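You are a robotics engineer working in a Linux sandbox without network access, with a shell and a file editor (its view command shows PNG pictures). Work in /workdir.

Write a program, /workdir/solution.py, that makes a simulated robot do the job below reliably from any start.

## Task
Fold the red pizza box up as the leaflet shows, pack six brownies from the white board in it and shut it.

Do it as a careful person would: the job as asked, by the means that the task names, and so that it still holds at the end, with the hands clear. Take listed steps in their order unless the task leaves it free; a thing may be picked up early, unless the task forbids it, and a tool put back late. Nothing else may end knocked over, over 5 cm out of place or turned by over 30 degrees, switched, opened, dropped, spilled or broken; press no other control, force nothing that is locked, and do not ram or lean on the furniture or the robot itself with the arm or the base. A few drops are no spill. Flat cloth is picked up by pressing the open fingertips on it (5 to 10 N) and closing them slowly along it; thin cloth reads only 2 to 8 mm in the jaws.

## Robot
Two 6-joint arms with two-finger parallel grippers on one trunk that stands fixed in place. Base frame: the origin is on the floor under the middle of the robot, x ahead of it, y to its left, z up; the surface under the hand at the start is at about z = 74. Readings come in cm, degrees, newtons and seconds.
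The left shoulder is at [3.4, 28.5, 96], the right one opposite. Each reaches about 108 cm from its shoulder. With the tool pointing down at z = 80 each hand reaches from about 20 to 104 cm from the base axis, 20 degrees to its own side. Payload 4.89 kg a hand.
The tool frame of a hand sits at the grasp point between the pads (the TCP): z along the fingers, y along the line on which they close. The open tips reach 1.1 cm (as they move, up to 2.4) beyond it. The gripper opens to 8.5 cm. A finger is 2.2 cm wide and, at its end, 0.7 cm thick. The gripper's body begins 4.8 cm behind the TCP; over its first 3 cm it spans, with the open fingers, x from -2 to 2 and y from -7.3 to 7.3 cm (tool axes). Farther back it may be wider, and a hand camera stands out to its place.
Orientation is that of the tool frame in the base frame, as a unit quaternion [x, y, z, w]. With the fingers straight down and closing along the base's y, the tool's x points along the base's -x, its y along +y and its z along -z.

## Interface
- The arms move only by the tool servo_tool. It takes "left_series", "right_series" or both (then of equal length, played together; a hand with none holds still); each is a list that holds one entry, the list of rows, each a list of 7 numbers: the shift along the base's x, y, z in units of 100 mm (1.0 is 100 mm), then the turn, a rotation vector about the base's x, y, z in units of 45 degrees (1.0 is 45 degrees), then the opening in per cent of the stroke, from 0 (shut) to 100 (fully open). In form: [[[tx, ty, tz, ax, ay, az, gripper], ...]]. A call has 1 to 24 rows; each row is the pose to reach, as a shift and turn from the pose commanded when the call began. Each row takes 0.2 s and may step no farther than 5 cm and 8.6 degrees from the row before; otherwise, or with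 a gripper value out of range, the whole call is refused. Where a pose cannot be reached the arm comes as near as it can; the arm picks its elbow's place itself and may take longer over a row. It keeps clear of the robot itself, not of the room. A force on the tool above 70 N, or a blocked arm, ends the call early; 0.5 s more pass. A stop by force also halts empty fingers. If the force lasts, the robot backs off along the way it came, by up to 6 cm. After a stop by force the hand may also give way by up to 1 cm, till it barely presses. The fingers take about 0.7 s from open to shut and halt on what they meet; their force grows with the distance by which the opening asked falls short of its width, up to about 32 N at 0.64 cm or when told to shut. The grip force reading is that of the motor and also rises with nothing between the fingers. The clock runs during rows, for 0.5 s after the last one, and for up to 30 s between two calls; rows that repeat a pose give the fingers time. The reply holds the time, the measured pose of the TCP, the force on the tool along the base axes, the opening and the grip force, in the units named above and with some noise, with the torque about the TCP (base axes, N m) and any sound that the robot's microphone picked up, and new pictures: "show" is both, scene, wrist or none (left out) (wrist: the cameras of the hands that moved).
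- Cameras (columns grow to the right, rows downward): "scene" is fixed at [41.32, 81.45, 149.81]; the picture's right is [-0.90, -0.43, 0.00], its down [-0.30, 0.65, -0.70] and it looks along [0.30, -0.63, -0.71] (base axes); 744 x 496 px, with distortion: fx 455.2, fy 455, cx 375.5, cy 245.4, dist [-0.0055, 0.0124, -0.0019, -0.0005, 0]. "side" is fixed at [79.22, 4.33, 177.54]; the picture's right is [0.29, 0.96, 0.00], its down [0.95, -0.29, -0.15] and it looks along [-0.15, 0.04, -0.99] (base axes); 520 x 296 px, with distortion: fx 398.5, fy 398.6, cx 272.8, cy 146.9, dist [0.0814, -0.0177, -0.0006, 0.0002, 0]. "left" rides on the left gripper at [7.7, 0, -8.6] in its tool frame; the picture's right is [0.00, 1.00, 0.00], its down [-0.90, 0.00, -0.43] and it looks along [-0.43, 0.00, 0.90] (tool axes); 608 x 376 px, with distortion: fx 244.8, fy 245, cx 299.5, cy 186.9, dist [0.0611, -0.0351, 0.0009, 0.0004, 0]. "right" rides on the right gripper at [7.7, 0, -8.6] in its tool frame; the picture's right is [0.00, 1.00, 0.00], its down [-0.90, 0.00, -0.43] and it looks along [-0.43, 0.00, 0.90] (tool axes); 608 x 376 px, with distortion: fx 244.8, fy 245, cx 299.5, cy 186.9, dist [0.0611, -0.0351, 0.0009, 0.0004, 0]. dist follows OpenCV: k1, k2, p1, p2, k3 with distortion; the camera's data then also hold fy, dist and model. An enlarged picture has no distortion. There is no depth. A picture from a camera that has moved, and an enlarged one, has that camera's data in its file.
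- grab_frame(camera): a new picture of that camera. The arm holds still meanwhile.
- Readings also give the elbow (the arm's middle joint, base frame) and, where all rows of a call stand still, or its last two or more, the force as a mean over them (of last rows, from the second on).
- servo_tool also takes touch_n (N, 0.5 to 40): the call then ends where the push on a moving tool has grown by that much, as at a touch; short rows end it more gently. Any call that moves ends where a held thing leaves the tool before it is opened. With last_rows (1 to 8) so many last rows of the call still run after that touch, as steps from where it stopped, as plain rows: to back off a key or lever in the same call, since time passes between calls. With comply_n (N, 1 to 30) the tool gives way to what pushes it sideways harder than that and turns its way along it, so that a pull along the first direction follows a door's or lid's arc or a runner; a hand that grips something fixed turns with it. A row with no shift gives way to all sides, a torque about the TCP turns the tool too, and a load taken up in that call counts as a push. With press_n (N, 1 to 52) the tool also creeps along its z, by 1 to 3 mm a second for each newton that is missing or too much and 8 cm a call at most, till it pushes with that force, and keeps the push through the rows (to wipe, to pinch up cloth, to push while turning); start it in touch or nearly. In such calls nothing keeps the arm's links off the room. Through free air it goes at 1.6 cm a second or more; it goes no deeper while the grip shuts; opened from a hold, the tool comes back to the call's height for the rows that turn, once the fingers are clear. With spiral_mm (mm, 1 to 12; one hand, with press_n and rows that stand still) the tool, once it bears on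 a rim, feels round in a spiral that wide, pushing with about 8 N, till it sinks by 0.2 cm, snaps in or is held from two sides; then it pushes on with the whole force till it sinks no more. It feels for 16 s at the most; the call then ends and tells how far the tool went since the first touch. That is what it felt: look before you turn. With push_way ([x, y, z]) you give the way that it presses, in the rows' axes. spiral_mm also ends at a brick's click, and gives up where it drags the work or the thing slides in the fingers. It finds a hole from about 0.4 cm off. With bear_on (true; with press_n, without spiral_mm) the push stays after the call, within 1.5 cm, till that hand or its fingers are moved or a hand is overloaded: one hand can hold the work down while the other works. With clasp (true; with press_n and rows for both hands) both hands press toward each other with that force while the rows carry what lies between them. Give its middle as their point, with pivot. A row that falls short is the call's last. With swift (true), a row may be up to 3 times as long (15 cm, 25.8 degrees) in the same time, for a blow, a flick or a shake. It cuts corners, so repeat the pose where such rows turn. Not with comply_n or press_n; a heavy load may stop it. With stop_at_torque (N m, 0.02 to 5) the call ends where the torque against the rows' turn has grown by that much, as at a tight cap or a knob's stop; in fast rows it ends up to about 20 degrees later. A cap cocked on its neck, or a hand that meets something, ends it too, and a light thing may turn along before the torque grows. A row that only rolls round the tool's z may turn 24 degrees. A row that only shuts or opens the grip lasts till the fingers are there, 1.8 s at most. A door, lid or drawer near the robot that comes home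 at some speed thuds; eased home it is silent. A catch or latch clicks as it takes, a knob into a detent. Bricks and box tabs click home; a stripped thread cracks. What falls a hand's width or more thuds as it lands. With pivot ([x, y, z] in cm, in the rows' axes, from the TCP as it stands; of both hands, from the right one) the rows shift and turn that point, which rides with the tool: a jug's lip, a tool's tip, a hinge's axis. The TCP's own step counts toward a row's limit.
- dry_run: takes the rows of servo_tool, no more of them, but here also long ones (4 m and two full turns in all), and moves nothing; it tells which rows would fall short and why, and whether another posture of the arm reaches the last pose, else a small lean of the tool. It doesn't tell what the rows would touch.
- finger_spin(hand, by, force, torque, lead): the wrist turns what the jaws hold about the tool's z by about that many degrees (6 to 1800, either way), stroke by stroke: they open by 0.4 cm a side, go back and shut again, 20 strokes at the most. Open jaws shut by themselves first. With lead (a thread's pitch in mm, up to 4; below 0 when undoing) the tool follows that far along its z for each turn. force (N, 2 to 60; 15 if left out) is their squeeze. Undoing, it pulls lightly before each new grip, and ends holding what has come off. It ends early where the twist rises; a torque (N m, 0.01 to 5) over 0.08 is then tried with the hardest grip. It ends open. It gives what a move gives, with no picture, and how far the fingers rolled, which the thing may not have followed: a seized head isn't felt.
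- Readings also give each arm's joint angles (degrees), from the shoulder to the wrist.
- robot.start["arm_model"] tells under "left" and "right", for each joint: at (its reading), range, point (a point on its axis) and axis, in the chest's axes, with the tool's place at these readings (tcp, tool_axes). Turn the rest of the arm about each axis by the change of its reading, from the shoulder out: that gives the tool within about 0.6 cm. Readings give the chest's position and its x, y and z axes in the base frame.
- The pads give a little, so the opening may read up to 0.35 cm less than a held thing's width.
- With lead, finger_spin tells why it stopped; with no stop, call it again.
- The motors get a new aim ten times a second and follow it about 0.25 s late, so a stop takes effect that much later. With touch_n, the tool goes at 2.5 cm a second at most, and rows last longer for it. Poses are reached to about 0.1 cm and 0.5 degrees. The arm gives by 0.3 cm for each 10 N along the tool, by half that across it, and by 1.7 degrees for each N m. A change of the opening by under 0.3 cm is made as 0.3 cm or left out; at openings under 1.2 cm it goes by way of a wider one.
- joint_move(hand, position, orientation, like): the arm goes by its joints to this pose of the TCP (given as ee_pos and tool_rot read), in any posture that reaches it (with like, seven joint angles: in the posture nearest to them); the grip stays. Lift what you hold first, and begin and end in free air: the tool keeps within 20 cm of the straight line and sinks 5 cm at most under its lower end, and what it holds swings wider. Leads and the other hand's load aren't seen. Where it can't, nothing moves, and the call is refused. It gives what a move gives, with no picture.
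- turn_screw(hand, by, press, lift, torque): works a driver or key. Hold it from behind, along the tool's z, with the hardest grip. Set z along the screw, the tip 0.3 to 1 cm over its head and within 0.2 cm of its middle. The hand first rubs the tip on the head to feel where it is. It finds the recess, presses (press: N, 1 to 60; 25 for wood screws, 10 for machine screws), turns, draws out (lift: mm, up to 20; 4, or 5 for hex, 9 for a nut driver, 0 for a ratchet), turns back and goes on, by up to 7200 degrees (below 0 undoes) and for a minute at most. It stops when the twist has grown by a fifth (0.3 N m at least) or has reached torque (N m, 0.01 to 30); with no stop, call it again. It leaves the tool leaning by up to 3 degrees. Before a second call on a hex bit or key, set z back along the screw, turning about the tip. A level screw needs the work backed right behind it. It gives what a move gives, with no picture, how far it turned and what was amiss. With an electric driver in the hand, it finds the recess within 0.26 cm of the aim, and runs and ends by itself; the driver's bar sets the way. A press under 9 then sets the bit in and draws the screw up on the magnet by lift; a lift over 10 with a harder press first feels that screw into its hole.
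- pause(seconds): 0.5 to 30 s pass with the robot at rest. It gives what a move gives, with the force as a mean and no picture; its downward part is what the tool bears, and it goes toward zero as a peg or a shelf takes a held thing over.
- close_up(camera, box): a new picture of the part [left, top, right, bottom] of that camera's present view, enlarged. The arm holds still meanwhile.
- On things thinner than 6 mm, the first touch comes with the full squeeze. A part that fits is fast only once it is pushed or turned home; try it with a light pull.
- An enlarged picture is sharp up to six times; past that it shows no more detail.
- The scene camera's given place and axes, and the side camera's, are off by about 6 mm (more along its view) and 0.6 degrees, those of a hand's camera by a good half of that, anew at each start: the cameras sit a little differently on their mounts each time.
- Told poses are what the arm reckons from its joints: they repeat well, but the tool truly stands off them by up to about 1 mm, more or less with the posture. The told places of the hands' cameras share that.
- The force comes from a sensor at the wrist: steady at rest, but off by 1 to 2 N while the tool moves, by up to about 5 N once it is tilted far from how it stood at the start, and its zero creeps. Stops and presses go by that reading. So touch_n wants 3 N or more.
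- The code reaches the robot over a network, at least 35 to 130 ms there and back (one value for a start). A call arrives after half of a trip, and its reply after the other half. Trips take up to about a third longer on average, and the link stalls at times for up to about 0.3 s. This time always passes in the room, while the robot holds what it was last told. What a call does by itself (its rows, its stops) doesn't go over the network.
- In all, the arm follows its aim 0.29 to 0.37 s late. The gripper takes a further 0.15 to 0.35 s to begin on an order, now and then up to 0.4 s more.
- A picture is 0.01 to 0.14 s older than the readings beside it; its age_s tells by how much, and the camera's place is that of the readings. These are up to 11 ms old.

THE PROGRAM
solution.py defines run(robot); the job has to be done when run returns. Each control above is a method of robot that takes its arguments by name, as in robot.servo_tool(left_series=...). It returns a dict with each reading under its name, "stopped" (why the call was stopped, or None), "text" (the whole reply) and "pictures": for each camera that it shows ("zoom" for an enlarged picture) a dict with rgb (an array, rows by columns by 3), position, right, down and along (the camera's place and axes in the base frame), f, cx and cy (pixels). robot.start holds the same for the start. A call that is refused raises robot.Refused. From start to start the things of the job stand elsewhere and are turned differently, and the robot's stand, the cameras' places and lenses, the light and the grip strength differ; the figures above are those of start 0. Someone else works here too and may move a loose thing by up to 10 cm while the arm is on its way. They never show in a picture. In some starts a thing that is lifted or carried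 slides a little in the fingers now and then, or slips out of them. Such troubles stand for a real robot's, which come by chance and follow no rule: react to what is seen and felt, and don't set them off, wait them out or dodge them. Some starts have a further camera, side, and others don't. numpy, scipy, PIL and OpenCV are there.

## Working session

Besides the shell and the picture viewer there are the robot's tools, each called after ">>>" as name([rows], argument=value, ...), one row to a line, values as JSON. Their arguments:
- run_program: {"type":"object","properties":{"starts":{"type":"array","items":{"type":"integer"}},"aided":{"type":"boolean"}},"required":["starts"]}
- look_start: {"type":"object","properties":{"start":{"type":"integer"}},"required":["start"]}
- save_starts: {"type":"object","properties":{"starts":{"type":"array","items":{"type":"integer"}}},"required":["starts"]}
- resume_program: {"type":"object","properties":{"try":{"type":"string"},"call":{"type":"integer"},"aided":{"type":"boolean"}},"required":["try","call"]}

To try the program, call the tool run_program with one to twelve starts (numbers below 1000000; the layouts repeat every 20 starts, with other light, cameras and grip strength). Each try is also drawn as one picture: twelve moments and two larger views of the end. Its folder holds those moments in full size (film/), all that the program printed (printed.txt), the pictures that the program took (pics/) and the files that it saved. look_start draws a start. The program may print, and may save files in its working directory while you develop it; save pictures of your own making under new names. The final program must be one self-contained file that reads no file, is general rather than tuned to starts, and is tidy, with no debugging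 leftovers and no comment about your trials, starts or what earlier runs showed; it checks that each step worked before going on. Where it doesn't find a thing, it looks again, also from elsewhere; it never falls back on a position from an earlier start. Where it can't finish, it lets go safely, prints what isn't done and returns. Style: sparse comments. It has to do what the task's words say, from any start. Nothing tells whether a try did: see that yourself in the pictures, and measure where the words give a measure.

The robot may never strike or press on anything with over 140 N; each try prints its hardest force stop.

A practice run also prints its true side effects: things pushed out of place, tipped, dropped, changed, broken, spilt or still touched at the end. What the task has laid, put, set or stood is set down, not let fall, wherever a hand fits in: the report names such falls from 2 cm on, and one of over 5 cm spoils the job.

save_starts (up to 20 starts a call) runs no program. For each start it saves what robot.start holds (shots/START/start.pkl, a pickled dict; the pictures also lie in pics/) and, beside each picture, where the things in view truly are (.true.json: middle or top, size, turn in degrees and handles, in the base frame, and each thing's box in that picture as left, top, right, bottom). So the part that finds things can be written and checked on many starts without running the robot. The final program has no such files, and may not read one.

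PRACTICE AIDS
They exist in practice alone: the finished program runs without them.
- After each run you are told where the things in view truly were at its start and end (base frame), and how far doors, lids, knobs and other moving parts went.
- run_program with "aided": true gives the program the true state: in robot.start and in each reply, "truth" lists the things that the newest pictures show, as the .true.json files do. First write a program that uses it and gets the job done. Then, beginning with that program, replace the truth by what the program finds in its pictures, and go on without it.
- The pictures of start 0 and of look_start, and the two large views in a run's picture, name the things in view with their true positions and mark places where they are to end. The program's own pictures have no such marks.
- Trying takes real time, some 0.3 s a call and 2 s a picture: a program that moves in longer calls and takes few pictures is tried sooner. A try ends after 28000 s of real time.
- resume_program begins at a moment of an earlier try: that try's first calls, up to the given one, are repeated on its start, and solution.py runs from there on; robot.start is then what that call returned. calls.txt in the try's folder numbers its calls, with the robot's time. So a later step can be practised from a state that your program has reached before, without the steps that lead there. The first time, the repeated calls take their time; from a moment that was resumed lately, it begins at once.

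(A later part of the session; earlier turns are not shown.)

>>> run_program(starts=[0,13,14,2,11,3,4,5,6,7,12,18], aided=true)

```text
start 0: the program ran to its end; ended at 590 s after 332 calls; force stops 0; side effects: none; picture: runs/042_start0/film.png
truly, at the start (base frame, cm): red pizza box middle [67.1, 21.3, 74.1], turned -17.0 degrees; brownie middle [74.1, -17.9, 76.2], turned 95.0 degrees; red pizza box inside top [67.2, 21.5, 74.3], turned -17.0 degrees; brownie middle [66.2, -19.2, 76.2], turned 105.0 degrees; brownie middle [72.7, -10.0, 76.2], turned 103.0 degrees; brownie middle [58.3, -20.6, 76.2], turned 94.0 degrees; brownie middle [64.8, -11.4, 76.2], turned 102.0 degrees; brownie middle [56.9, -12.7, 76.2], turned 97.0 degrees; red pizza box left side middle [55.6, 24.9, 74.1], turned to 0.0 degrees (shut 90.0, open 0.0); red pizza box left front ear middle [51.9, 12.7, 74.2], turned to 0.0 degrees (shut 90.0, open 0.0); red pizza box front wall middle [63.5, 9.3, 74.2], turned to 0.0 degrees (shut 90.0, open 0.0); red pizza box wall top middle [62.7, 6.7, 74.2], turned to -0.0 degrees (shut 90.0, open 0.0); red pizza box inner wall middle [61.9, 4.1, 74.2], turned to -0.0 degrees (shut 90.0, open 0.0); red pizza box left back ear middle [59.3, 36.8, 74.1], turned to 0.0 degrees (shut 90.0, open 0.0); white board middle [65.5, -15.3, 74.5], turned -80.0 degrees; red pizza box back wall middle [70.8, 33.4, 74.2], turned to 0.3 degrees (shut 90.0, open 0.0)
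truly, at the end (base frame, cm): red pizza box middle [63.0, 9.6, 74.1], turned -1.0 degrees; brownie middle [68.6, 13.3, 75.5], turned 90.0 degrees; red pizza box inside top [63.0, 9.8, 74.3], turned -1.0 degrees; brownie middle [63.2, 13.4, 75.5], turned 90.0 degrees; brownie middle [57.9, 13.5, 75.5], turned 90.0 degrees; brownie middle [68.6, 6.5, 75.5], turned 90.0 degrees; brownie middle [63.1, 6.5, 75.5], turned 89.0 degrees; brownie middle [57.8, 6.6, 75.5], turned 90.0 degrees; red pizza box lid middle [63.0, 10.1, 78.6], turned to 91.6 degrees (shut 90.0, open 0.0); red pizza box back wall middle [63.1, 19.8, 76.6], turned to 90.5 degrees (shut 90.0, open 0.0); red pizza box left back ear middle [56.1, 19.5, 76.6], turned to 91.5 degrees (shut 90.0, open 0.0); red pizza box left front ear middle [56.0, -0.1, 76.6], turned to 89.6 degrees (shut 90.0, open 0.0); white board middle [65.5, -15.3, 74.5], turned -81.0 degrees; red pizza box wall top middle [62.8, -0.2, 78.9], turned to 92.3 degrees (shut 90.0, open 0.0); red pizza box right back ear middle [70.1, 19.3, 76.6], turned to 90.4 degrees (shut 90.0, open 0.0); red pizza box left lid wing middle [53.7, 10.0, 76.7], turned to 87.8 degrees (shut 90.0, open 0.0)
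truly, parts that move: red pizza box left side turns from 90 (shut) to 0 (open) degrees: 0 at the start, 0 to 131.5 on the way, 89.5 at the end; red pizza box left front ear turns from 90 (shut) to 0 (open) degrees: 0 at the start, 0 to 135.3 on the way, 89.6 at the end; red pizza box front wall turns from 90 (shut) to 0 (open) degrees: 0 at the start, 0 to 91.6 on the way, 89.4 at the end; red pizza box wall top turns from 90 (shut) to 0 (open) degrees: -0 at the start, -0.2 to 94.5 on the way, 92.3 at the end; red pizza box inner wall turns from 90 (shut) to 0 (open) degrees: -0 at the start, -0 to 123.2 on the way, 86.8 at the end; red pizza box left back ear turns from 90 (shut) to 0 (open) degrees: 0 at the start, 0 to 160.4 on the way, 91.5 at the end; red pizza box back wall turns from 90 (shut) to 0 (open) degrees: 0.3 at the start, -0.3 to 90.5 on the way, 90.5 at the end; skinning box right clip turns from 0 (shut) to 90 (open) degrees: 0 at the start, 0 to 0 on the way, 0 at the end
The box is folded, packed with six brownies and shut.

start 13: the program ran to its end; ended at 729 s after 478 calls; force stops 0; side effects: none; picture: runs/042_start13/film.png
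truly, at the start (base frame, cm): red pizza box middle [52.8, 15.4, 74.2], turned -17.0 degrees; brownie middle [45.3, -19.2, 76.2], turned 75.0 degrees; red pizza box inside top [52.9, 15.5, 74.3], turned -17.0 degrees; brownie middle [59.2, -30.5, 76.2], turned 73.0 degrees; brownie middle [43.6, -27.0, 76.2], turned 72.0 degrees; brownie middle [51.4, -28.7, 76.2], turned 82.0 degrees; brownie middle [53.1, -20.9, 76.2], turned 79.0 degrees; brownie middle [60.9, -22.7, 76.2], turned 80.0 degrees; leaflet middle [79.6, 7.1, 87.3], turned -93.0 degrees; red pizza box right side middle [64.4, 11.9, 74.2], turned to -0.0 degrees (shut 90.0, open 0.0); red pizza box right front ear middle [60.7, -0.3, 74.2], turned to -0.0 degrees (shut 90.0, open 0.0); red pizza box front wall middle [49.2, 3.3, 74.2], turned to 0.0 degrees (shut 90.0, open 0.0); red pizza box right back ear middle [67.9, 23.9, 74.2], turned to -0.0 degrees (shut 90.0, open 0.0); red pizza box wall top middle [48.4, 0.7, 74.2], turned to -0.0 degrees (shut 90.0, open 0.0); red pizza box inner wall middle [47.6, -1.9, 74.2], turned to -0.0 degrees (shut 90.0, open 0.0); red pizza box back wall middle [56.4, 27.4, 74.2], turned to 0.2 degrees (shut 90.0, open 0.0)
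truly, at the end (base frame, cm): red pizza box middle [47.9, 1.8, 74.1], turned -1.0 degrees; brownie middle [48.1, -1.0, 75.5], turned 0.0 degrees; red pizza box inside top [47.9, 1.9, 74.3], turned -1.0 degrees; brownie middle [53.7, 5.9, 75.5], turned 89.0 degrees; brownie middle [48.2, 5.8, 75.5], turned 89.0 degrees; brownie middle [42.9, 6.0, 75.5], turned 90.0 degrees; brownie middle [49.5, -11.9, 75.2], turned 96.0 degrees; brownie middle [60.9, -22.7, 76.2], turned 80.0 degrees; red pizza box wall top middle [47.8, -8.1, 78.9], turned to 92.0 degrees (shut 90.0, open 0.0); red pizza box inner wall middle [47.8, -7.7, 76.6], turned to 87.1 degrees (shut 90.0, open 0.0); red pizza box front wall middle [47.8, -8.4, 76.6], turned to 89.4 degrees (shut 90.0, open 0.0); red pizza box lid flap middle [48.1, 26.1, 93.1], turned to 99.9 degrees (shut 90.0, open 0.0); red pizza box right front ear middle [54.6, -8.1, 76.6], turned to 89.6 degrees (shut 90.0, open 0.0); red pizza box left front ear middle [41.0, -8.0, 76.6], turned to 89.6 degrees (shut 90.0, open 0.0); red pizza box right side middle [57.6, 1.7, 76.6], turned to 89.4 degrees (shut 90.0, open 0.0); red pizza box left side middle [38.2, 1.9, 76.6], turned to 89.4 degrees (shut 90.0, open 0.0)
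truly, parts that move: red pizza box right side turns from 90 (shut) to 0 (open) degrees: -0 at the start, -0 to 131 on the way, 89.4 at the end; red pizza box right front ear turns from 90 (shut) to 0 (open) degrees: -0 at the start, -0 to 138 on the way, 89.6 at the end; red pizza box front wall turns from 90 (shut) to 0 (open) degrees: 0 at the start, -0.1 to 93.4 on the way, 89.4 at the end; red pizza box right back ear turns from 90 (shut) to 0 (open) degrees: -0 at the start, -0 to 160.7 on the way, 91.3 at the end; red pizza box wall top turns from 90 (shut) to 0 (open) degrees: -0 at the start, -0.7 to 94.2 on the way, 92 at the end; red pizza box inner wall turns from 90 (shut) to 0 (open) degrees: -0 at the start, -0 to 123.7 on the way, 87.1 at the end; red pizza box back wall turns from 90 (shut) to 0 (open) degrees: 0.2 at the start, -0.2 to 38.9 on the way, 38.9 at the end; skinning box front clip turns from 0 (shut) to 90 (open) degrees: 0 at the start, 0 to 0 on the way, 0 at the end
brownie: stopped in row 7 (right hand): the held thing left the tool; the commanded pose is now the measured one
brownie: stopped in row 11 (right hand): the held thing left the tool; the commanded pose is now the measured one
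Stopped: only 4 brownies are in the box. Not done: packing six brownies, shutting the lid.

start 14: the program ran to its end; ended at 576 s after 346 calls; force stops 2, the hardest at 75 N; side effects: none; picture: runs/042_start14/film.png
truly, at the start (base frame, cm): red pizza box middle [46.1, 23.0, 74.1], turned 10.0 degrees; brownie middle [42.5, -22.5, 76.2], turned -1.0 degrees; red pizza box inside top [46.1, 23.1, 74.3], turned 10.0 degrees; brownie middle [50.5, -22.1, 76.2], turned 6.0 degrees; brownie middle [41.7, -6.5, 76.2], turned -2.0 degrees; brownie middle [50.1, -14.1, 76.2], turned 5.0 degrees; brownie middle [42.1, -14.5, 76.2], turned 8.0 degrees; brownie middle [49.7, -6.1, 76.2], turned 1.0 degrees; leaflet middle [74.4, 18.4, 87.3], turned -90.0 degrees; red pizza box right side middle [58.0, 25.1, 74.1], turned to 0.0 degrees (shut 90.0, open 0.0); skinning box front clip middle [47.0, -30.1, 74.6], turned to 0.0 degrees (shut 0.0, open 90.0); skinning box left clip middle [57.3, -37.5, 74.6], turned to 0.0 degrees (shut 0.0, open 90.0); skinning box lid middle [47.0, -37.5, 75.7], turned -180.0 degrees; red pizza box right front ear middle [60.2, 12.5, 74.1], turned to -0.0 degrees (shut 90.0, open 0.0); red pizza box right back ear middle [55.8, 37.4, 74.1], turned to 0.0 degrees (shut 90.0, open 0.0); white board middle [46.1, -14.3, 74.5], turned -177.0 degrees
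truly, at the end (base frame, cm): red pizza box middle [46.7, 13.1, 74.1], turned -1.0 degrees; brownie middle [52.4, 16.9, 75.5], turned -1.0 degrees; red pizza box inside top [46.7, 13.2, 74.3], turned -1.0 degrees; brownie middle [47.0, 16.9, 75.5], turned -1.0 degrees; brownie middle [41.6, 17.1, 75.5], turned -1.0 degrees; brownie middle [52.4, 9.9, 75.5], turned -1.0 degrees; brownie middle [46.9, 10.0, 75.5], turned -1.0 degrees; brownie middle [41.7, 10.1, 75.5], turned -1.0 degrees; red pizza box lid middle [46.7, 13.5, 78.6], turned to 91.7 degrees (shut 90.0, open 0.0); white board middle [46.1, -14.3, 74.5], turned -177.0 degrees; red pizza box back wall middle [46.9, 23.2, 76.6], turned to 90.5 degrees (shut 90.0, open 0.0); red pizza box left back ear middle [40.0, 23.0, 76.6], turned to 90.0 degrees (shut 90.0, open 0.0); red pizza box left front ear middle [39.7, 3.4, 76.6], turned to 89.6 degrees (shut 90.0, open 0.0); red pizza box wall top middle [46.5, 3.2, 78.9], turned to 92.2 degrees (shut 90.0, open 0.0); red pizza box right back ear middle [53.9, 22.7, 76.6], turned to 90.0 degrees (shut 90.0, open 0.0); red pizza box left lid wing middle [37.4, 13.5, 76.7], turned to 87.8 degrees (shut 90.0, open 0.0)
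truly, parts that move: red pizza box right side turns from 90 (shut) to 0 (open) degrees: 0 at the start, 0 to 128 on the way, 89.4 at the end; skinning box front clip turns from 0 (shut) to 90 (open) degrees: 0 at the start, 0 to 0 on the way, 0 at the end; skinning box left clip turns from 0 (shut) to 90 (open) degrees: 0 at the start, 0 to 0 on the way, 0 at the end; red pizza box right front ear turns from 90 (shut) to 0 (open) degrees: -0 at the start, -0 to 135 on the way, 89.6 at the end; red pizza box right back ear turns from 90 (shut) to 0 (open) degrees: 0 at the start, 0 to 157.6 on the way, 90 at the end; red pizza box back wall turns from 90 (shut) to 0 (open) degrees: -0 at the start, -0.3 to 90.5 on the way, 90.5 at the end; red pizza box left side turns from 90 (shut) to 0 (open) degrees: 0 at the start, 0 to 132.7 on the way, 89.4 at the end; red pizza box left back ear turns from 90 (shut) to 0 (open) degrees: 0 at the start, 0 to 158.3 on the way, 90 at the end
far wall: stopped in row 3 (left hand): the force on the tool passed its limit at 70 N (the readings are from after the stop); the commanded pose is now the measured one
inner wall: stopped in row 7 (left hand): the force on the tool passed its limit at 75 N (the readings are from after the stop); the commanded pose is now the measured one
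The box is folded, packed with six brownies and shut.

start 2: the program ran to its end; ended at 531 s after 317 calls; force stops 0; side effects: none; picture: runs/042_start2/film.png
truly, at the start (base frame, cm): red pizza box middle [52.2, 15.8, 74.1], turned 0.0 degrees; brownie middle [44.0, -25.3, 76.2], turned -82.0 degrees; red pizza box inside top [52.2, 16.0, 74.3], turned 0.0 degrees; brownie middle [51.2, -16.6, 76.2], turned -80.0 degrees; brownie middle [43.3, -17.3, 76.2], turned -89.0 degrees; brownie middle [52.0, -24.6, 76.2], turned -83.0 degrees; brownie middle [59.9, -23.9, 76.2], turned -87.0 degrees; brownie middle [59.2, -15.9, 76.2], turned -90.0 degrees; red pizza box right side middle [64.3, 15.8, 74.1], turned to 0.0 degrees (shut 90.0, open 0.0); red pizza box front wall middle [52.2, 3.3, 74.1], turned to -0.0 degrees (shut 90.0, open 0.0); red pizza box wall top middle [52.2, 0.5, 74.1], turned to -0.0 degrees (shut 90.0, open 0.0); red pizza box left side middle [40.2, 15.8, 74.1], turned to 0.0 degrees (shut 90.0, open 0.0); red pizza box back wall middle [52.2, 28.4, 74.1], turned to -0.0 degrees (shut 90.0, open 0.0); red pizza box right front ear middle [64.3, 3.1, 74.1], turned to -0.0 degrees (shut 90.0, open 0.0); red pizza box inner wall middle [52.2, -2.2, 74.1], turned to 0.0 degrees (shut 90.0, open 0.0); red pizza box right back ear middle [64.3, 28.4, 74.1], turned to 0.0 degrees (shut 90.0, open 0.0)
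truly, at the end (base frame, cm): red pizza box middle [48.3, 2.6, 74.1], turned -1.0 degrees; brownie middle [54.0, 6.5, 75.5], turned -91.0 degrees; red pizza box inside top [48.3, 2.8, 74.3], turned -1.0 degrees; brownie middle [48.7, 6.7, 75.5], turned -91.0 degrees; brownie middle [43.4, 6.7, 75.5], turned -91.0 degrees; brownie middle [54.0, -0.5, 75.5], turned -91.0 degrees; brownie middle [48.5, -0.4, 75.5], turned -91.0 degrees; brownie middle [43.2, -0.3, 75.5], turned -91.0 degrees; red pizza box lid middle [48.3, 3.1, 78.6], turned to 91.6 degrees (shut 90.0, open 0.0); red pizza box back wall middle [48.6, 12.8, 76.6], turned to 90.5 degrees (shut 90.0, open 0.0); red pizza box left back ear middle [41.6, 12.6, 76.6], turned to 90.8 degrees (shut 90.0, open 0.0); red pizza box left front ear middle [41.4, -7.0, 76.6], turned to 89.6 degrees (shut 90.0, open 0.0); red pizza box wall top middle [48.1, -7.2, 78.9], turned to 92.4 degrees (shut 90.0, open 0.0); white board middle [51.6, -20.6, 74.5], turned 95.0 degrees; red pizza box left lid wing middle [39.1, 3.0, 76.7], turned to 87.8 degrees (shut 90.0, open 0.0); red pizza box front wall middle [48.1, -7.5, 76.6], turned to 89.4 degrees (shut 90.0, open 0.0)
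truly, parts that move: red pizza box right side turns from 90 (shut) to 0 (open) degrees: 0 at the start, 0 to 130.2 on the way, 89.4 at the end; red pizza box front wall turns from 90 (shut) to 0 (open) degrees: -0 at the start, -0.1 to 92.1 on the way, 89.4 at the end; red pizza box wall top turns from 90 (shut) to 0 (open) degrees: -0 at the start, -2 to 94.5 on the way, 92.4 at the end; red pizza box left side turns from 90 (shut) to 0 (open) degrees: 0 at the start, 0 to 131.1 on the way, 89.4 at the end; red pizza box back wall turns from 90 (shut) to 0 (open) degrees: -0 at the start, -0.2 to 90.5 on the way, 90.5 at the end; red pizza box right front ear turns from 90 (shut) to 0 (open) degrees: -0 at the start, -0 to 138.2 on the way, 89.6 at the end; red pizza box inner wall turns from 90 (shut) to 0 (open) degrees: 0 at the start, 0 to 123 on the way, 86.7 at the end; red pizza box right back ear turns from 90 (shut) to 0 (open) degrees: 0 at the start, 0 to 160.7 on the way, 91.5 at the end
The box is folded, packed with six brownies and shut.

start 11: the program ran to its end; ended at 614 s after 366 calls; force stops 0; side effects: none; picture: runs/042_start11/film.png
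truly, at the start (base frame, cm): red pizza box middle [62.8, 26.2, 74.1], turned -5.0 degrees; brownie middle [57.7, -6.5, 76.2], turned 89.0 degrees; red pizza box inside top [62.8, 26.4, 74.3], turned -5.0 degrees; brownie middle [57.7, -14.5, 76.2], turned 86.0 degrees; brownie middle [65.7, -6.5, 76.2], turned 93.0 degrees; brownie middle [65.7, -14.5, 76.2], turned 96.0 degrees; brownie middle [73.7, -14.4, 76.2], turned 87.0 degrees; brownie middle [73.7, -6.4, 76.2], turned 94.0 degrees; skinning box front clip middle [67.0, -30.1, 74.6], turned to 0.0 degrees (shut 0.0, open 90.0); skinning box right clip middle [56.7, -37.5, 74.6], turned to 0.0 degrees (shut 0.0, open 90.0); skinning box lid middle [67.0, -37.5, 75.7], turned -180.0 degrees; red pizza box left front ear middle [49.8, 14.4, 74.1], turned to -0.0 degrees (shut 90.0, open 0.0); red pizza box left side middle [50.8, 27.1, 74.1], turned to 0.0 degrees (shut 90.0, open 0.0); skinning box back clip middle [67.0, -44.8, 74.6], turned to 0.0 degrees (shut 0.0, open 90.0); red pizza box front wall middle [61.8, 13.6, 74.1], turned to -0.0 degrees (shut 90.0, open 0.0); red pizza box wall top middle [61.6, 10.9, 74.1], turned to -0.0 degrees (shut 90.0, open 0.0)
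truly, at the end (base frame, cm): red pizza box middle [63.0, 13.2, 74.1], turned -2.0 degrees; brownie middle [68.6, 17.2, 75.5], turned 88.0 degrees; red pizza box inside top [63.0, 13.4, 74.3], turned -2.0 degrees; brownie middle [63.4, 17.2, 75.5], turned 88.0 degrees; brownie middle [58.0, 17.3, 75.5], turned 88.0 degrees; brownie middle [68.6, 10.2, 75.5], turned 88.0 degrees; brownie middle [63.2, 10.4, 75.5], turned 89.0 degrees; brownie middle [57.8, 10.4, 75.5], turned 89.0 degrees; red pizza box lid middle [63.0, 13.7, 78.6], turned to 91.6 degrees (shut 90.0, open 0.0); red pizza box back wall middle [63.3, 23.3, 76.6], turned to 90.5 degrees (shut 90.0, open 0.0); red pizza box left back ear middle [56.3, 23.2, 76.6], turned to 90.0 degrees (shut 90.0, open 0.0); red pizza box left front ear middle [56.0, 3.6, 76.6], turned to 89.6 degrees (shut 90.0, open 0.0); red pizza box wall top middle [62.7, 3.4, 78.9], turned to 92.4 degrees (shut 90.0, open 0.0); white board middle [65.7, -10.5, 74.5], turned -89.0 degrees; red pizza box right back ear middle [70.3, 22.8, 76.6], turned to 90.0 degrees (shut 90.0, open 0.0); red pizza box left lid wing middle [53.7, 13.7, 76.7], turned to 87.8 degrees (shut 90.0, open 0.0)
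truly, parts that move: skinning box front clip turns from 0 (shut) to 90 (open) degrees: 0 at the start, 0 to 0 on the way, 0 at the end; skinning box right clip turns from 0 (shut) to 90 (open) degrees: 0 at the start, 0 to 0 on the way, 0 at the end; red pizza box left front ear turns from 90 (shut) to 0 (open) degrees: -0 at the start, -0 to 137.6 on the way, 89.6 at the end; red pizza box left side turns from 90 (shut) to 0 (open) degrees: 0 at the start, 0 to 131.4 on the way, 89.4 at the end; skinning box back clip turns from 0 (shut) to 90 (open) degrees: 0 at the start, 0 to 0 on the way, 0 at the end; red pizza box front wall turns from 90 (shut) to 0 (open) degrees: -0 at the start, -0.1 to 92.9 on the way, 89.4 at the end; red pizza box wall top turns from 90 (shut) to 0 (open) degrees: -0 at the start, -2 to 94.4 on the way, 92.4 at the end; red pizza box left back ear turns from 90 (shut) to 0 (open) degrees: 0 at the start, 0 to 158.8 on the way, 90 at the end
inner wall: test abort
inner wall: the two walls did not come together
The box is folded, packed with six brownies and shut.

start 3: the program ran to its end; ended at 545 s after 316 calls; force stops 0; side effects: none; picture: runs/042_start3/film.png
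truly, at the start (base frame, cm): red pizza box middle [60.9, 14.8, 74.1], turned -2.0 degrees; brownie middle [47.8, -22.4, 76.2], turned 88.0 degrees; red pizza box inside top [60.9, 15.0, 74.3], turned -2.0 degrees; brownie middle [55.8, -21.9, 76.2], turned 98.0 degrees; brownie middle [63.8, -21.5, 76.2], turned 89.0 degrees; brownie middle [47.3, -14.4, 76.2], turned 91.0 degrees; brownie middle [55.3, -13.9, 76.2], turned 95.0 degrees; brownie middle [63.3, -13.5, 76.2], turned 96.0 degrees; leaflet middle [85.4, 16.0, 87.3], turned -93.0 degrees; red pizza box right side middle [72.9, 14.4, 74.1], turned to 0.0 degrees (shut 90.0, open 0.0); red pizza box back wall middle [61.3, 27.4, 74.1], turned to -0.0 degrees (shut 90.0, open 0.0); red pizza box right back ear middle [73.3, 26.9, 74.1], turned to 0.0 degrees (shut 90.0, open 0.0); skinning box left clip middle [67.3, -42.5, 74.6], turned to 0.0 degrees (shut 0.0, open 90.0); skinning box back clip middle [57.0, -49.8, 74.6], turned to 0.0 degrees (shut 0.0, open 90.0); skinning box lid middle [57.0, -42.5, 75.7], turned -180.0 degrees; skinning box front clip middle [57.0, -35.1, 74.6], turned to 0.0 degrees (shut 0.0, open 90.0)
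truly, at the end (base frame, cm): red pizza box middle [52.7, 6.0, 74.1], turned -2.0 degrees; brownie middle [58.6, 9.7, 75.5], turned 88.0 degrees; red pizza box inside top [52.7, 6.2, 74.3], turned -2.0 degrees; brownie middle [53.1, 9.9, 75.5], turned 88.0 degrees; brownie middle [47.5, 10.1, 75.5], turned 178.0 degrees; brownie middle [58.4, 2.8, 75.5], turned 88.0 degrees; brownie middle [52.9, 2.9, 75.5], turned 88.0 degrees; brownie middle [47.6, 3.1, 75.5], turned 88.0 degrees; red pizza box lid middle [52.8, 6.5, 78.6], turned to 91.6 degrees (shut 90.0, open 0.0); red pizza box back wall middle [53.1, 16.2, 76.6], turned to 90.5 degrees (shut 90.0, open 0.0); red pizza box left back ear middle [46.1, 16.0, 76.6], turned to 91.6 degrees (shut 90.0, open 0.0); red pizza box left front ear middle [45.7, -3.6, 76.6], turned to 89.6 degrees (shut 90.0, open 0.0); red pizza box wall top middle [52.4, -3.8, 79.0], turned to 90.3 degrees (shut 90.0, open 0.0); white board middle [55.6, -17.9, 74.5], turned -87.0 degrees; red pizza box right back ear middle [60.0, 15.6, 76.6], turned to 90.2 degrees (shut 90.0, open 0.0); red pizza box left lid wing middle [43.5, 6.5, 76.7], turned to 87.8 degrees (shut 90.0, open 0.0)
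truly, parts that move: red pizza box right side turns from 90 (shut) to 0 (open) degrees: 0 at the start, 0 to 131 on the way, 89.2 at the end; red pizza box back wall turns from 90 (shut) to 0 (open) degrees: -0 at the start, -0.2 to 90.5 on the way, 90.5 at the end; red pizza box right back ear turns from 90 (shut) to 0 (open) degrees: 0 at the start, 0 to 158.1 on the way, 90.2 at the end; skinning box left clip turns from 0 (shut) to 90 (open) degrees: 0 at the start, 0 to 0 on the way, 0 at the end; skinning box back clip turns from 0 (shut) to 90 (open) degrees: 0 at the start, 0 to 0 on the way, 0 at the end; skinning box front clip turns from 0 (shut) to 90 (open) degrees: 0 at the start, 0 to 0 on the way, 0 at the end; red pizza box left back ear turns from 90 (shut) to 0 (open) degrees: 0 at the start, 0 to 160.8 on the way, 91.6 at the end; red pizza box left side turns from 90 (shut) to 0 (open) degrees: 0 at the start, 0 to 133.1 on the way, 89.5 at the end
The box is folded, packed with six brownies and shut.

start 4: the program ran to its end; ended at 541 s after 320 calls; force stops 0; side effects: brownie was let fall 2 cm into its place; brownie was let fall 4 cm into its place; picture: runs/042_start4/film.png
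truly, at the start (base frame, cm): red pizza box middle [68.6, 15.7, 74.1], turned 7.0 degrees; brownie middle [71.5, -24.5, 76.2], turned 86.0 degrees; red pizza box inside top [68.5, 15.9, 74.3], turned 7.0 degrees; brownie middle [64.7, -15.4, 76.2], turned 79.0 degrees; brownie middle [63.5, -23.3, 76.2], turned 76.0 degrees; brownie middle [80.5, -17.8, 76.2], turned 84.0 degrees; brownie middle [72.6, -16.6, 76.2], turned 83.0 degrees; brownie middle [79.4, -25.7, 76.2], turned 77.0 degrees; skinning box right clip middle [56.7, -42.5, 74.6], turned to 0.0 degrees (shut 0.0, open 90.0); skinning box front clip middle [67.0, -35.1, 74.6], turned to 0.0 degrees (shut 0.0, open 90.0); red pizza box left side middle [56.6, 14.2, 74.1], turned to 0.0 degrees (shut 90.0, open 0.0); skinning box lid middle [67.0, -42.5, 75.7], turned -180.0 degrees; white board middle [72.0, -20.6, 74.5], turned -99.0 degrees; red pizza box left back ear middle [55.0, 26.6, 74.1], turned to 0.0 degrees (shut 90.0, open 0.0); red pizza box left front ear middle [58.2, 1.6, 74.1], turned to -0.0 degrees (shut 90.0, open 0.0); skinning box back clip middle [67.0, -49.9, 74.6], turned to 0.0 degrees (shut 0.0, open 90.0)
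truly, at the end (base frame, cm): red pizza box middle [63.2, 4.5, 74.1], turned -2.0 degrees; brownie middle [69.0, 8.2, 75.5], turned 88.0 degrees; red pizza box inside top [63.2, 4.6, 74.3], turned -2.0 degrees; brownie middle [63.6, 8.3, 75.5], turned 88.0 degrees; brownie middle [58.3, 8.5, 75.5], turned 88.0 degrees; brownie middle [69.5, -2.5, 75.5], turned 87.0 degrees; brownie middle [63.4, 1.4, 75.5], turned 88.0 degrees; brownie middle [58.0, 1.6, 75.5], turned 88.0 degrees; red pizza box lid middle [63.2, 5.0, 79.7], turned to 86.1 degrees (shut 90.0, open 0.0); red pizza box back wall middle [63.6, 14.6, 76.6], turned to 89.7 degrees (shut 90.0, open 0.0); red pizza box left back ear middle [56.6, 14.5, 76.6], turned to 90.4 degrees (shut 90.0, open 0.0); red pizza box left front ear middle [56.1, -5.1, 76.6], turned to 89.6 degrees (shut 90.0, open 0.0); red pizza box wall top middle [62.9, -5.4, 78.9], turned to 92.4 degrees (shut 90.0, open 0.0); red pizza box left lid wing middle [53.9, 4.9, 77.8], turned to 87.6 degrees (shut 90.0, open 0.0); red pizza box right back ear middle [70.5, 14.0, 76.6], turned to 91.8 degrees (shut 90.0, open 0.0); red pizza box lid flap middle [62.9, -4.4, 78.4], turned to 99.4 degrees (shut 90.0, open 0.0)
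truly, parts that move: skinning box right clip turns from 0 (shut) to 90 (open) degrees: 0 at the start, 0 to 0 on the way, 0 at the end; skinning box front clip turns from 0 (shut) to 90 (open) degrees: 0 at the start, 0 to 0 on the way, 0 at the end; red pizza box left side turns from 90 (shut) to 0 (open) degrees: 0 at the start, 0 to 131.7 on the way, 89.4 at the end; red pizza box left back ear turns from 90 (shut) to 0 (open) degrees: 0 at the start, 0 to 158.4 on the way, 90.4 at the end; red pizza box left front ear turns from 90 (shut) to 0 (open) degrees: -0 at the start, -0 to 134.9 on the way, 89.6 at the end; skinning box back clip turns from 0 (shut) to 90 (open) degrees: 0 at the start, 0 to 0 on the way, 0 at the end; red pizza box back wall turns from 90 (shut) to 0 (open) degrees: -0 at the start, -0.4 to 90.5 on the way, 89.7 at the end; red pizza box front wall turns from 90 (shut) to 0 (open) degrees: -0 at the start, -0 to 90.7 on the way, 89.4 at the end
brownie: stopped in row 10 (right hand): the held thing left the tool; the commanded pose is now the measured one
brownie: stopped in row 7 (right hand): the held thing left the tool; the commanded pose is now the measured one
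The box is folded, packed with six brownies and shut.

start 5: the program ran to its end; ended at 585 s after 339 calls; force stops 0; side effects: none; picture: runs/042_start5/film.png
truly, at the start (base frame, cm): red pizza box middle [61.2, 13.6, 74.1], turned 0.0 degrees; brownie middle [68.6, -29.0, 76.2], turned -106.0 degrees; red pizza box inside top [61.2, 13.8, 74.3], turned 0.0 degrees; brownie middle [60.9, -26.5, 76.2], turned -105.0 degrees; brownie middle [76.2, -31.4, 76.2], turned -110.0 degrees; brownie middle [78.6, -23.8, 76.2], turned -113.0 degrees; brownie middle [71.0, -21.4, 76.2], turned -103.0 degrees; brownie middle [63.4, -18.9, 76.2], turned -112.0 degrees; red pizza box left side middle [49.1, 13.6, 74.1], turned to -0.0 degrees (shut 90.0, open 0.0); red pizza box front wall middle [61.2, 1.1, 74.1], turned to -0.0 degrees (shut 90.0, open 0.0); red pizza box left front ear middle [49.1, 0.9, 74.1], turned to -0.0 degrees (shut 90.0, open 0.0); skinning box right clip middle [56.7, -47.5, 74.6], turned to 0.0 degrees (shut 0.0, open 90.0); red pizza box wall top middle [61.2, -1.7, 74.1], turned to -0.0 degrees (shut 90.0, open 0.0); red pizza box inner wall middle [61.2, -4.4, 74.1], turned to 0.0 degrees (shut 90.0, open 0.0); skinning box front clip middle [67.0, -40.1, 74.6], turned to 0.0 degrees (shut 0.0, open 90.0); skinning box lid middle [67.0, -47.5, 75.7], turned -180.0 degrees
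truly, at the end (base frame, cm): red pizza box middle [62.8, 1.8, 74.1], turned -2.0 degrees; brownie middle [68.6, 5.5, 75.5], turned -92.0 degrees; red pizza box inside top [62.8, 1.9, 74.3], turned -2.0 degrees; brownie middle [63.2, 5.6, 75.5], turned -92.0 degrees; brownie middle [57.8, 5.9, 75.5], turned -93.0 degrees; brownie middle [68.3, -1.5, 75.5], turned -93.0 degrees; brownie middle [63.0, -1.4, 75.5], turned -92.0 degrees; brownie middle [57.7, -1.1, 75.5], turned -92.0 degrees; red pizza box lid middle [62.8, 2.2, 78.6], turned to 91.6 degrees (shut 90.0, open 0.0); red pizza box back wall middle [63.2, 11.9, 76.6], turned to 90.5 degrees (shut 90.0, open 0.0); red pizza box left back ear middle [56.2, 11.8, 76.6], turned to 91.1 degrees (shut 90.0, open 0.0); red pizza box left front ear middle [55.7, -7.8, 76.6], turned to 89.6 degrees (shut 90.0, open 0.0); red pizza box wall top middle [62.4, -8.1, 78.9], turned to 92.4 degrees (shut 90.0, open 0.0); red pizza box right back ear middle [70.1, 11.3, 76.6], turned to 91.5 degrees (shut 90.0, open 0.0); red pizza box left lid wing middle [53.5, 2.3, 76.7], turned to 87.8 degrees (shut 90.0, open 0.0); red pizza box front wall middle [62.4, -8.4, 76.6], turned to 89.4 degrees (shut 90.0, open 0.0)
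truly, parts that move: red pizza box left side turns from 90 (shut) to 0 (open) degrees: -0 at the start, -0.2 to 134 on the way, 89.4 at the end; red pizza box front wall turns from 90 (shut) to 0 (open) degrees: -0 at the start, -0 to 90.6 on the way, 89.4 at the end; red pizza box left front ear turns from 90 (shut) to 0 (open) degrees: -0 at the start, -0 to 137.3 on the way, 89.6 at the end; skinning box right clip turns from 0 (shut) to 90 (open) degrees: 0 at the start, 0 to 0 on the way, 0 at the end; red pizza box wall top turns from 90 (shut) to 0 (open) degrees: -0 at the start, -1.8 to 94.4 on the way, 92.4 at the end; red pizza box inner wall turns from 90 (shut) to 0 (open) degrees: 0 at the start, 0 to 124.2 on the way, 86.8 at the end; skinning box front clip turns from 0 (shut) to 90 (open) degrees: 0 at the start, 0 to 0 on the way, 0 at the end; red pizza box left back ear turns from 90 (shut) to 0 (open) degrees: 0 at the start, -0.1 to 159.7 on the way, 91.1 at the end
inner: the edge slipped off the finger
brownie: the brownie is not in the hand
The box is folded, packed with six brownies and shut.

start 6: the program ran to its end; ended at 555 s after 320 calls; force stops 0; side effects: none; picture: runs/042_start6/film.png
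truly, at the start (base frame, cm): red pizza box middle [57.2, 18.0, 74.1], turned 2.0 degrees; brownie middle [55.9, -10.4, 76.2], turned 173.0 degrees; red pizza box inside top [57.2, 18.1, 74.3], turned 2.0 degrees; brownie middle [47.9, -10.0, 76.2], turned -180.0 degrees; brownie middle [47.5, -18.0, 76.2], turned 179.0 degrees; brownie middle [55.1, -26.4, 76.2], turned 172.0 degrees; brownie middle [55.5, -18.4, 76.2], turned -178.0 degrees; brownie middle [47.1, -26.0, 76.2], turned 175.0 degrees; skinning box left clip middle [67.3, -42.5, 74.6], turned to 0.0 degrees (shut 0.0, open 90.0); skinning box front clip middle [57.0, -35.1, 74.6], turned to 0.0 degrees (shut 0.0, open 90.0); skinning box lid middle [57.0, -42.5, 75.7], turned -180.0 degrees; skinning box back clip middle [57.0, -49.9, 74.6], turned to 0.0 degrees (shut 0.0, open 90.0); tea towel middle [85.5, -27.1, 76.0], its own corners [[86.9, -41.7, 74.1], [91.7, -28.0, 74.1], [80.2, -15.9, 74.1], [80.5, -26.1, 76.4]], 21% lying open; skinning box right clip middle [46.7, -42.5, 74.6], turned to 0.0 degrees (shut 0.0, open 90.0); red pizza box left side middle [45.1, 17.5, 74.1], turned to 0.0 degrees (shut 90.0, open 0.0); red pizza box front wall middle [57.7, 5.4, 74.1], turned to -0.0 degrees (shut 90.0, open 0.0)
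truly, at the end (base frame, cm): red pizza box middle [52.9, 9.4, 74.1], turned -2.0 degrees; brownie middle [58.6, 13.2, 75.5], turned 178.0 degrees; red pizza box inside top [52.9, 9.6, 74.3], turned -2.0 degrees; brownie middle [53.2, 13.3, 75.5], turned 179.0 degrees; brownie middle [48.0, 13.4, 75.5], turned -92.0 degrees; brownie middle [58.3, 6.3, 75.5], turned 179.0 degrees; brownie middle [53.1, 6.4, 75.5], turned 178.0 degrees; brownie middle [47.7, 6.5, 75.5], turned 179.0 degrees; white board middle [51.5, -18.2, 74.5], turned -3.0 degrees; red pizza box lid middle [52.9, 9.9, 78.6], turned to 91.6 degrees (shut 90.0, open 0.0); red pizza box back wall middle [53.2, 19.6, 76.6], turned to 90.5 degrees (shut 90.0, open 0.0); red pizza box left back ear middle [46.2, 19.4, 76.6], turned to 91.2 degrees (shut 90.0, open 0.0); red pizza box left front ear middle [45.9, -0.2, 76.6], turned to 89.6 degrees (shut 90.0, open 0.0); red pizza box wall top middle [52.6, -0.4, 78.9], turned to 92.4 degrees (shut 90.0, open 0.0); red pizza box left lid wing middle [43.7, 9.9, 76.7], turned to 87.8 degrees (shut 90.0, open 0.0); red pizza box left side middle [43.3, 9.7, 76.6], turned to 89.5 degrees (shut 90.0, open 0.0)
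truly, parts that move: skinning box left clip turns from 0 (shut) to 90 (open) degrees: 0 at the start, 0 to 0 on the way, 0 at the end; skinning box front clip turns from 0 (shut) to 90 (open) degrees: 0 at the start, 0 to 0 on the way, 0 at the end; skinning box back clip turns from 0 (shut) to 90 (open) degrees: 0 at the start, 0 to 0 on the way, 0 at the end; skinning box right clip turns from 0 (shut) to 90 (open) degrees: 0 at the start, 0 to 0 on the way, 0 at the end; red pizza box left side turns from 90 (shut) to 0 (open) degrees: 0 at the start, 0 to 132.7 on the way, 89.5 at the end; red pizza box front wall turns from 90 (shut) to 0 (open) degrees: -0 at the start, -0.1 to 90.8 on the way, 89.4 at the end; red pizza box back wall turns from 90 (shut) to 0 (open) degrees: -0 at the start, -0.2 to 90.5 on the way, 90.5 at the end; red pizza box left front ear turns from 90 (shut) to 0 (open) degrees: -0 at the start, -0 to 136.3 on the way, 89.6 at the end
The box is folded, packed with six brownies and shut.

start 7: the program ran to its end; ended at 523 s after 493 calls; force stops 0; side effects: brownie3 is still touched; picture: runs/042_start7/film.png
truly, at the start (base frame, cm): red pizza box middle [56.3, 22.0, 74.1], turned 31.0 degrees; brownie middle [61.0, -23.2, 76.2], turned 89.0 degrees; red pizza box inside top [56.2, 22.1, 74.3], turned 31.0 degrees; brownie middle [68.9, -24.1, 76.2], turned 80.0 degrees; brownie middle [53.9, -14.4, 76.2], turned 82.0 degrees; brownie middle [61.8, -15.3, 76.2], turned 86.0 degrees; brownie middle [53.0, -22.4, 76.2], turned 79.0 degrees; brownie middle [69.8, -16.1, 76.2], turned 87.0 degrees; skinning box left clip middle [67.3, -37.5, 74.6], turned to 0.0 degrees (shut 0.0, open 90.0);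 skinning box lid middle [57.0, -37.5, 75.7], turned -180.0 degrees; skinning box front clip middle [57.0, -30.1, 74.6], turned to 0.0 degrees (shut 0.0, open 90.0); red pizza box front wall middle [62.7, 11.1, 74.1], turned to -0.0 degrees (shut 90.0, open 0.0); red pizza box wall top middle [64.1, 8.8, 74.1], turned to -0.0 degrees (shut 90.0, open 0.0); skinning box back clip middle [57.0, -44.8, 74.6], turned to 0.0 degrees (shut 0.0, open 90.0); red pizza box inner wall middle [65.4, 6.5, 74.1], turned to 0.0 degrees (shut 90.0, open 0.0); leaflet middle [85.2, 17.7, 87.3], turned -88.0 degrees
truly, at the end (base frame, cm): red pizza box middle [56.3, 22.0, 74.1], turned 31.0 degrees; brownie middle [60.7, -23.2, 76.2], turned 89.0 degrees; red pizza box inside top [56.2, 22.1, 74.3], turned 31.0 degrees; brownie middle [68.8, -24.0, 76.2], turned 80.0 degrees; brownie middle [53.8, -14.4, 76.2], turned 82.0 degrees; brownie middle [61.8, -15.3, 76.2], turned 86.0 degrees; brownie middle [53.0, -22.4, 76.2], turned 79.0 degrees; brownie middle [69.8, -16.1, 76.2], turned 87.0 degrees; white board middle [61.4, -19.2, 74.5], turned -96.0 degrees; skinning box front clip middle [57.0, -30.1, 74.6], turned to 0.0 degrees (shut 0.0, open 90.0); red pizza box inner wall middle [65.4, 6.5, 74.1], turned to 0.0 degrees (shut 90.0, open 0.0); red pizza box left front ear middle [52.4, 4.9, 74.1], turned to 0.0 degrees (shut 90.0, open 0.0); skinning box lid middle [57.0, -37.5, 75.7], turned -180.0 degrees; skinning box left clip middle [67.3, -37.5, 74.6], turned to 0.0 degrees (shut 0.0, open 90.0); red pizza box wall top middle [64.1, 8.8, 74.1], turned to -0.0 degrees (shut 90.0, open 0.0); tea towel middle [85.5, -22.1, 76.0], its own corners [[86.9, -36.7, 74.1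], [91.7, -23.0, 74.1], [80.2, -10.9, 74.1], [80.5, -21.1, 76.4]], 21% lying open
truly, parts that move: skinning box left clip turns from 0 (shut) to 90 (open) degrees: 0 at the start, 0 to 0 on the way, 0 at the end; skinning box front clip turns from 0 (shut) to 90 (open) degrees: 0 at the start, 0 to 0 on the way, 0 at the end; red pizza box front wall turns from 90 (shut) to 0 (open) degrees: -0 at the start, -0 to -0 on the way, -0 at the end; red pizza box wall top turns from 90 (shut) to 0 (open) degrees: -0 at the start, -0 to -0 on the way, -0 at the end; skinning box back clip turns from 0 (shut) to 90 (open) degrees: 0 at the start, 0 to 0 on the way, 0 at the end; red pizza box inner wall turns from 90 (shut) to 0 (open) degrees: 0 at the start, 0 to 0 on the way, 0 at the end; red pizza box left back ear turns from 90 (shut) to 0 (open) degrees: 0 at the start, 0 to 0 on the way, 0 at the end; red pizza box back wall turns from 90 (shut) to 0 (open) degrees: -0 at the start, -0 to -0 on the way, -0 at the end

start 12: the program ran to its end; ended at 522 s after 545 calls; force stops 0; side effects: brownie2 is still touched; picture: runs/042_start12/film.png
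truly, at the start (base frame, cm): red pizza box middle [58.8, 14.0, 74.1], turned -11.0 degrees; brownie middle [56.1, -23.2, 76.2], turned 79.0 degrees; red pizza box inside top [58.8, 14.2, 74.3], turned -11.0 degrees; brownie middle [64.8, -16.1, 76.2], turned 86.0 degrees; brownie middle [64.0, -24.0, 76.2], turned 89.0 degrees; brownie middle [56.9, -15.3, 76.2], turned 82.0 degrees; brownie middle [72.0, -24.8, 76.2], turned 80.0 degrees; brownie middle [72.8, -16.8, 76.2], turned 87.0 degrees; red pizza box right side middle [70.7, 11.8, 74.1], turned to 0.0 degrees (shut 90.0, open 0.0); skinning box front clip middle [62.0, -35.1, 74.6], turned to 0.0 degrees (shut 0.0, open 90.0); red pizza box right back ear middle [73.0, 24.1, 74.1], turned to 0.0 degrees (shut 90.0, open 0.0); red pizza box back wall middle [61.1, 26.4, 74.1], turned to -0.0 degrees (shut 90.0, open 0.0); white board middle [64.4, -20.0, 74.5], turned -96.0 degrees; skinning box right clip middle [51.7, -42.5, 74.6], turned to 0.0 degrees (shut 0.0, open 90.0); skinning box lid middle [62.0, -42.5, 75.7], turned -180.0 degrees; leaflet middle [90.3, 16.0, 87.3], turned -97.0 degrees
truly, at the end (base frame, cm): red pizza box middle [58.8, 14.0, 74.1], turned -11.0 degrees; brownie middle [55.9, -23.1, 76.2], turned 79.0 degrees; red pizza box inside top [58.8, 14.2, 74.3], turned -11.0 degrees; brownie middle [64.6, -16.1, 76.2], turned 86.0 degrees; brownie middle [64.0, -24.1, 76.2], turned 89.0 degrees; brownie middle [56.6, -15.3, 76.2], turned 82.0 degrees; brownie middle [72.0, -24.8, 76.2], turned 80.0 degrees; brownie middle [72.8, -16.8, 76.2], turned 87.0 degrees; white board middle [64.4, -20.0, 74.5], turned -96.0 degrees; skinning box front clip middle [62.0, -35.1, 74.6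], turned to 0.0 degrees (shut 0.0, open 90.0); skinning box left clip middle [72.3, -42.5, 74.6], turned to 0.0 degrees (shut 0.0, open 90.0); tea towel middle [90.5, -27.1, 76.0], its own corners [[91.9, -41.7, 74.1], [96.7, -28.0, 74.1], [85.2, -15.9, 74.1], [85.5, -26.1, 76.4]], 21% lying open; skinning box lid middle [62.0, -42.5, 75.7], turned -180.0 degrees; red pizza box right front ear middle [68.3, -0.8, 74.1], turned to -0.0 degrees (shut 90.0, open 0.0); red pizza box inner wall middle [55.5, -3.7, 74.1], turned to 0.0 degrees (shut 90.0, open 0.0); skinning box right clip middle [51.7, -42.5, 74.6], turned to 0.0 degrees (shut 0.0, open 90.0)
truly, parts that move: red pizza box right side turns from 90 (shut) to 0 (open) degrees: 0 at the start, 0 to 0 on the way, 0 at the end; skinning box front clip turns from 0 (shut) to 90 (open) degrees: 0 at the start, 0 to 0 on the way, 0 at the end; red pizza box right back ear turns from 90 (shut) to 0 (open) degrees: 0 at the start, 0 to 0 on the way, 0 at the end; red pizza box back wall turns from 90 (shut) to 0 (open) degrees: -0 at the start, -0 to -0 on the way, -0 at the end; skinning box right clip turns from 0 (shut) to 90 (open) degrees: 0 at the start, 0 to 0 on the way, 0 at the end; red pizza box left back ear turns from 90 (shut) to 0 (open) degrees: 0 at the start, 0 to 0 on the way, 0 at the end; red pizza box left side turns from 90 (shut) to 0 (open) degrees: 0 at the start, 0 to 0 on the way, 0 at the end; red pizza box left lid wing turns from 90 (shut) to 0 (open) degrees: 0 at the start, 0 to 0 on the way, 0 at the end

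start 18: the program ran to its end; ended at 525 s after 507 calls; force stops 0; side effects: brownie3 is still touched; picture: runs/042_start18/film.png
truly, at the start (base frame, cm): red pizza box middle [48.3, 31.7, 74.1], turned -7.0 degrees; brownie middle [46.2, -1.1, 76.2], turned -178.0 degrees; red pizza box inside top [48.3, 31.9, 74.3], turned -7.0 degrees; brownie middle [47.9, -17.0, 76.2], turned -179.0 degrees; brownie middle [47.1, -9.1, 76.2], turned -169.0 degrees; brownie middle [39.1, -9.9, 76.2], turned -172.0 degrees; brownie middle [38.3, -2.0, 76.2], turned -171.0 degrees; brownie middle [40.0, -17.9, 76.2], turned -176.0 degrees; leaflet middle [74.7, 23.6, 87.3], turned -90.0 degrees; red pizza box right side middle [60.3, 30.3, 74.1], turned to 0.0 degrees (shut 90.0, open 0.0); tea towel middle [75.5, -17.1, 76.0], its own corners [[76.9, -31.7, 74.1], [81.7, -18.0, 74.1], [70.2, -5.9, 74.1], [70.5, -16.1, 76.4]], 21% lying open; red pizza box right back ear middle [61.7, 42.8, 74.1], turned to 0.0 degrees (shut 90.0, open 0.0); red pizza box right front ear middle [58.8, 17.7, 74.1], turned to -0.0 degrees (shut 90.0, open 0.0); skinning box left clip middle [57.3, -32.5, 74.6], turned to 0.0 degrees (shut 0.0, open 90.0); second window handle middle [92.9, 40.6, 122.7], turned to 0.0 degrees (shut 0.0, open 90.0); yellow t-shirt middle [75.4, 59.7, 77.1], its own corners (two of the hem, then the upper outer ends) [[78.6, 60.8, 74.9], [76.0, 61.5, 74.1], [69.6, 68.3, 74.1], [78.1, 49.7, 74.2]], the middle of its top edge [71.0, 58.0, 74.2], 21% lying open
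truly, at the end (base frame, cm): red pizza box middle [48.3, 31.7, 74.1], turned -7.0 degrees; brownie middle [46.2, -1.1, 76.2], turned -178.0 degrees; red pizza box inside top [48.3, 31.9, 74.3], turned -7.0 degrees; brownie middle [47.9, -17.0, 76.2], turned -179.0 degrees; brownie middle [47.0, -9.0, 76.2], turned -169.0 degrees; brownie middle [39.1, -9.9, 76.2], turned -172.0 degrees; brownie middle [38.3, -2.0, 76.2], turned -171.0 degrees; brownie middle [40.0, -17.9, 76.2], turned -176.0 degrees; white board middle [43.1, -9.5, 74.5], turned 6.0 degrees; skinning box front clip middle [47.0, -25.1, 74.6], turned to 0.0 degrees (shut 0.0, open 90.0); skinning box right clip middle [36.7, -32.5, 74.6], turned to 0.0 degrees (shut 0.0, open 90.0); skinning box lid middle [47.0, -32.5, 75.7], turned -180.0 degrees; red pizza box inner wall middle [46.2, 13.8, 74.1], turned to 0.0 degrees (shut 90.0, open 0.0); red pizza box wall top middle [46.5, 16.5, 74.1], turned to -0.0 degrees (shut 90.0, open 0.0); skinning box left clip middle [57.3, -32.5, 74.6], turned to 0.0 degrees (shut 0.0, open 90.0); red pizza box front wall middle [46.8, 19.2, 74.1], turned to -0.0 degrees (shut 90.0, open 0.0)
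truly, parts that move: red pizza box right side turns from 90 (shut) to 0 (open) degrees: 0 at the start, 0 to 0 on the way, 0 at the end; red pizza box right back ear turns from 90 (shut) to 0 (open) degrees: 0 at the start, 0 to 0 on the way, 0 at the end; red pizza box right front ear turns from 90 (shut) to 0 (open) degrees: -0 at the start, -0 to -0 on the way, -0 at the end; skinning box left clip turns from 0 (shut) to 90 (open) degrees: 0 at the start, 0 to 0 on the way, 0 at the end; second window handle turns from 0 (shut) to 90 (open) degrees: 0 at the start, 0 to 0 on the way, 0 at the end; skinning box front clip turns from 0 (shut) to 90 (open) degrees: 0 at the start, 0 to 0 on the way, 0 at the end; red pizza box front wall turns from 90 (shut) to 0 (open) degrees: -0 at the start, -0 to -0 on the way, -0 at the end; red pizza box left side turns from 90 (shut) to 0 (open) degrees: 0 at the start, 0 to 0 on the way, 0 at the end
```

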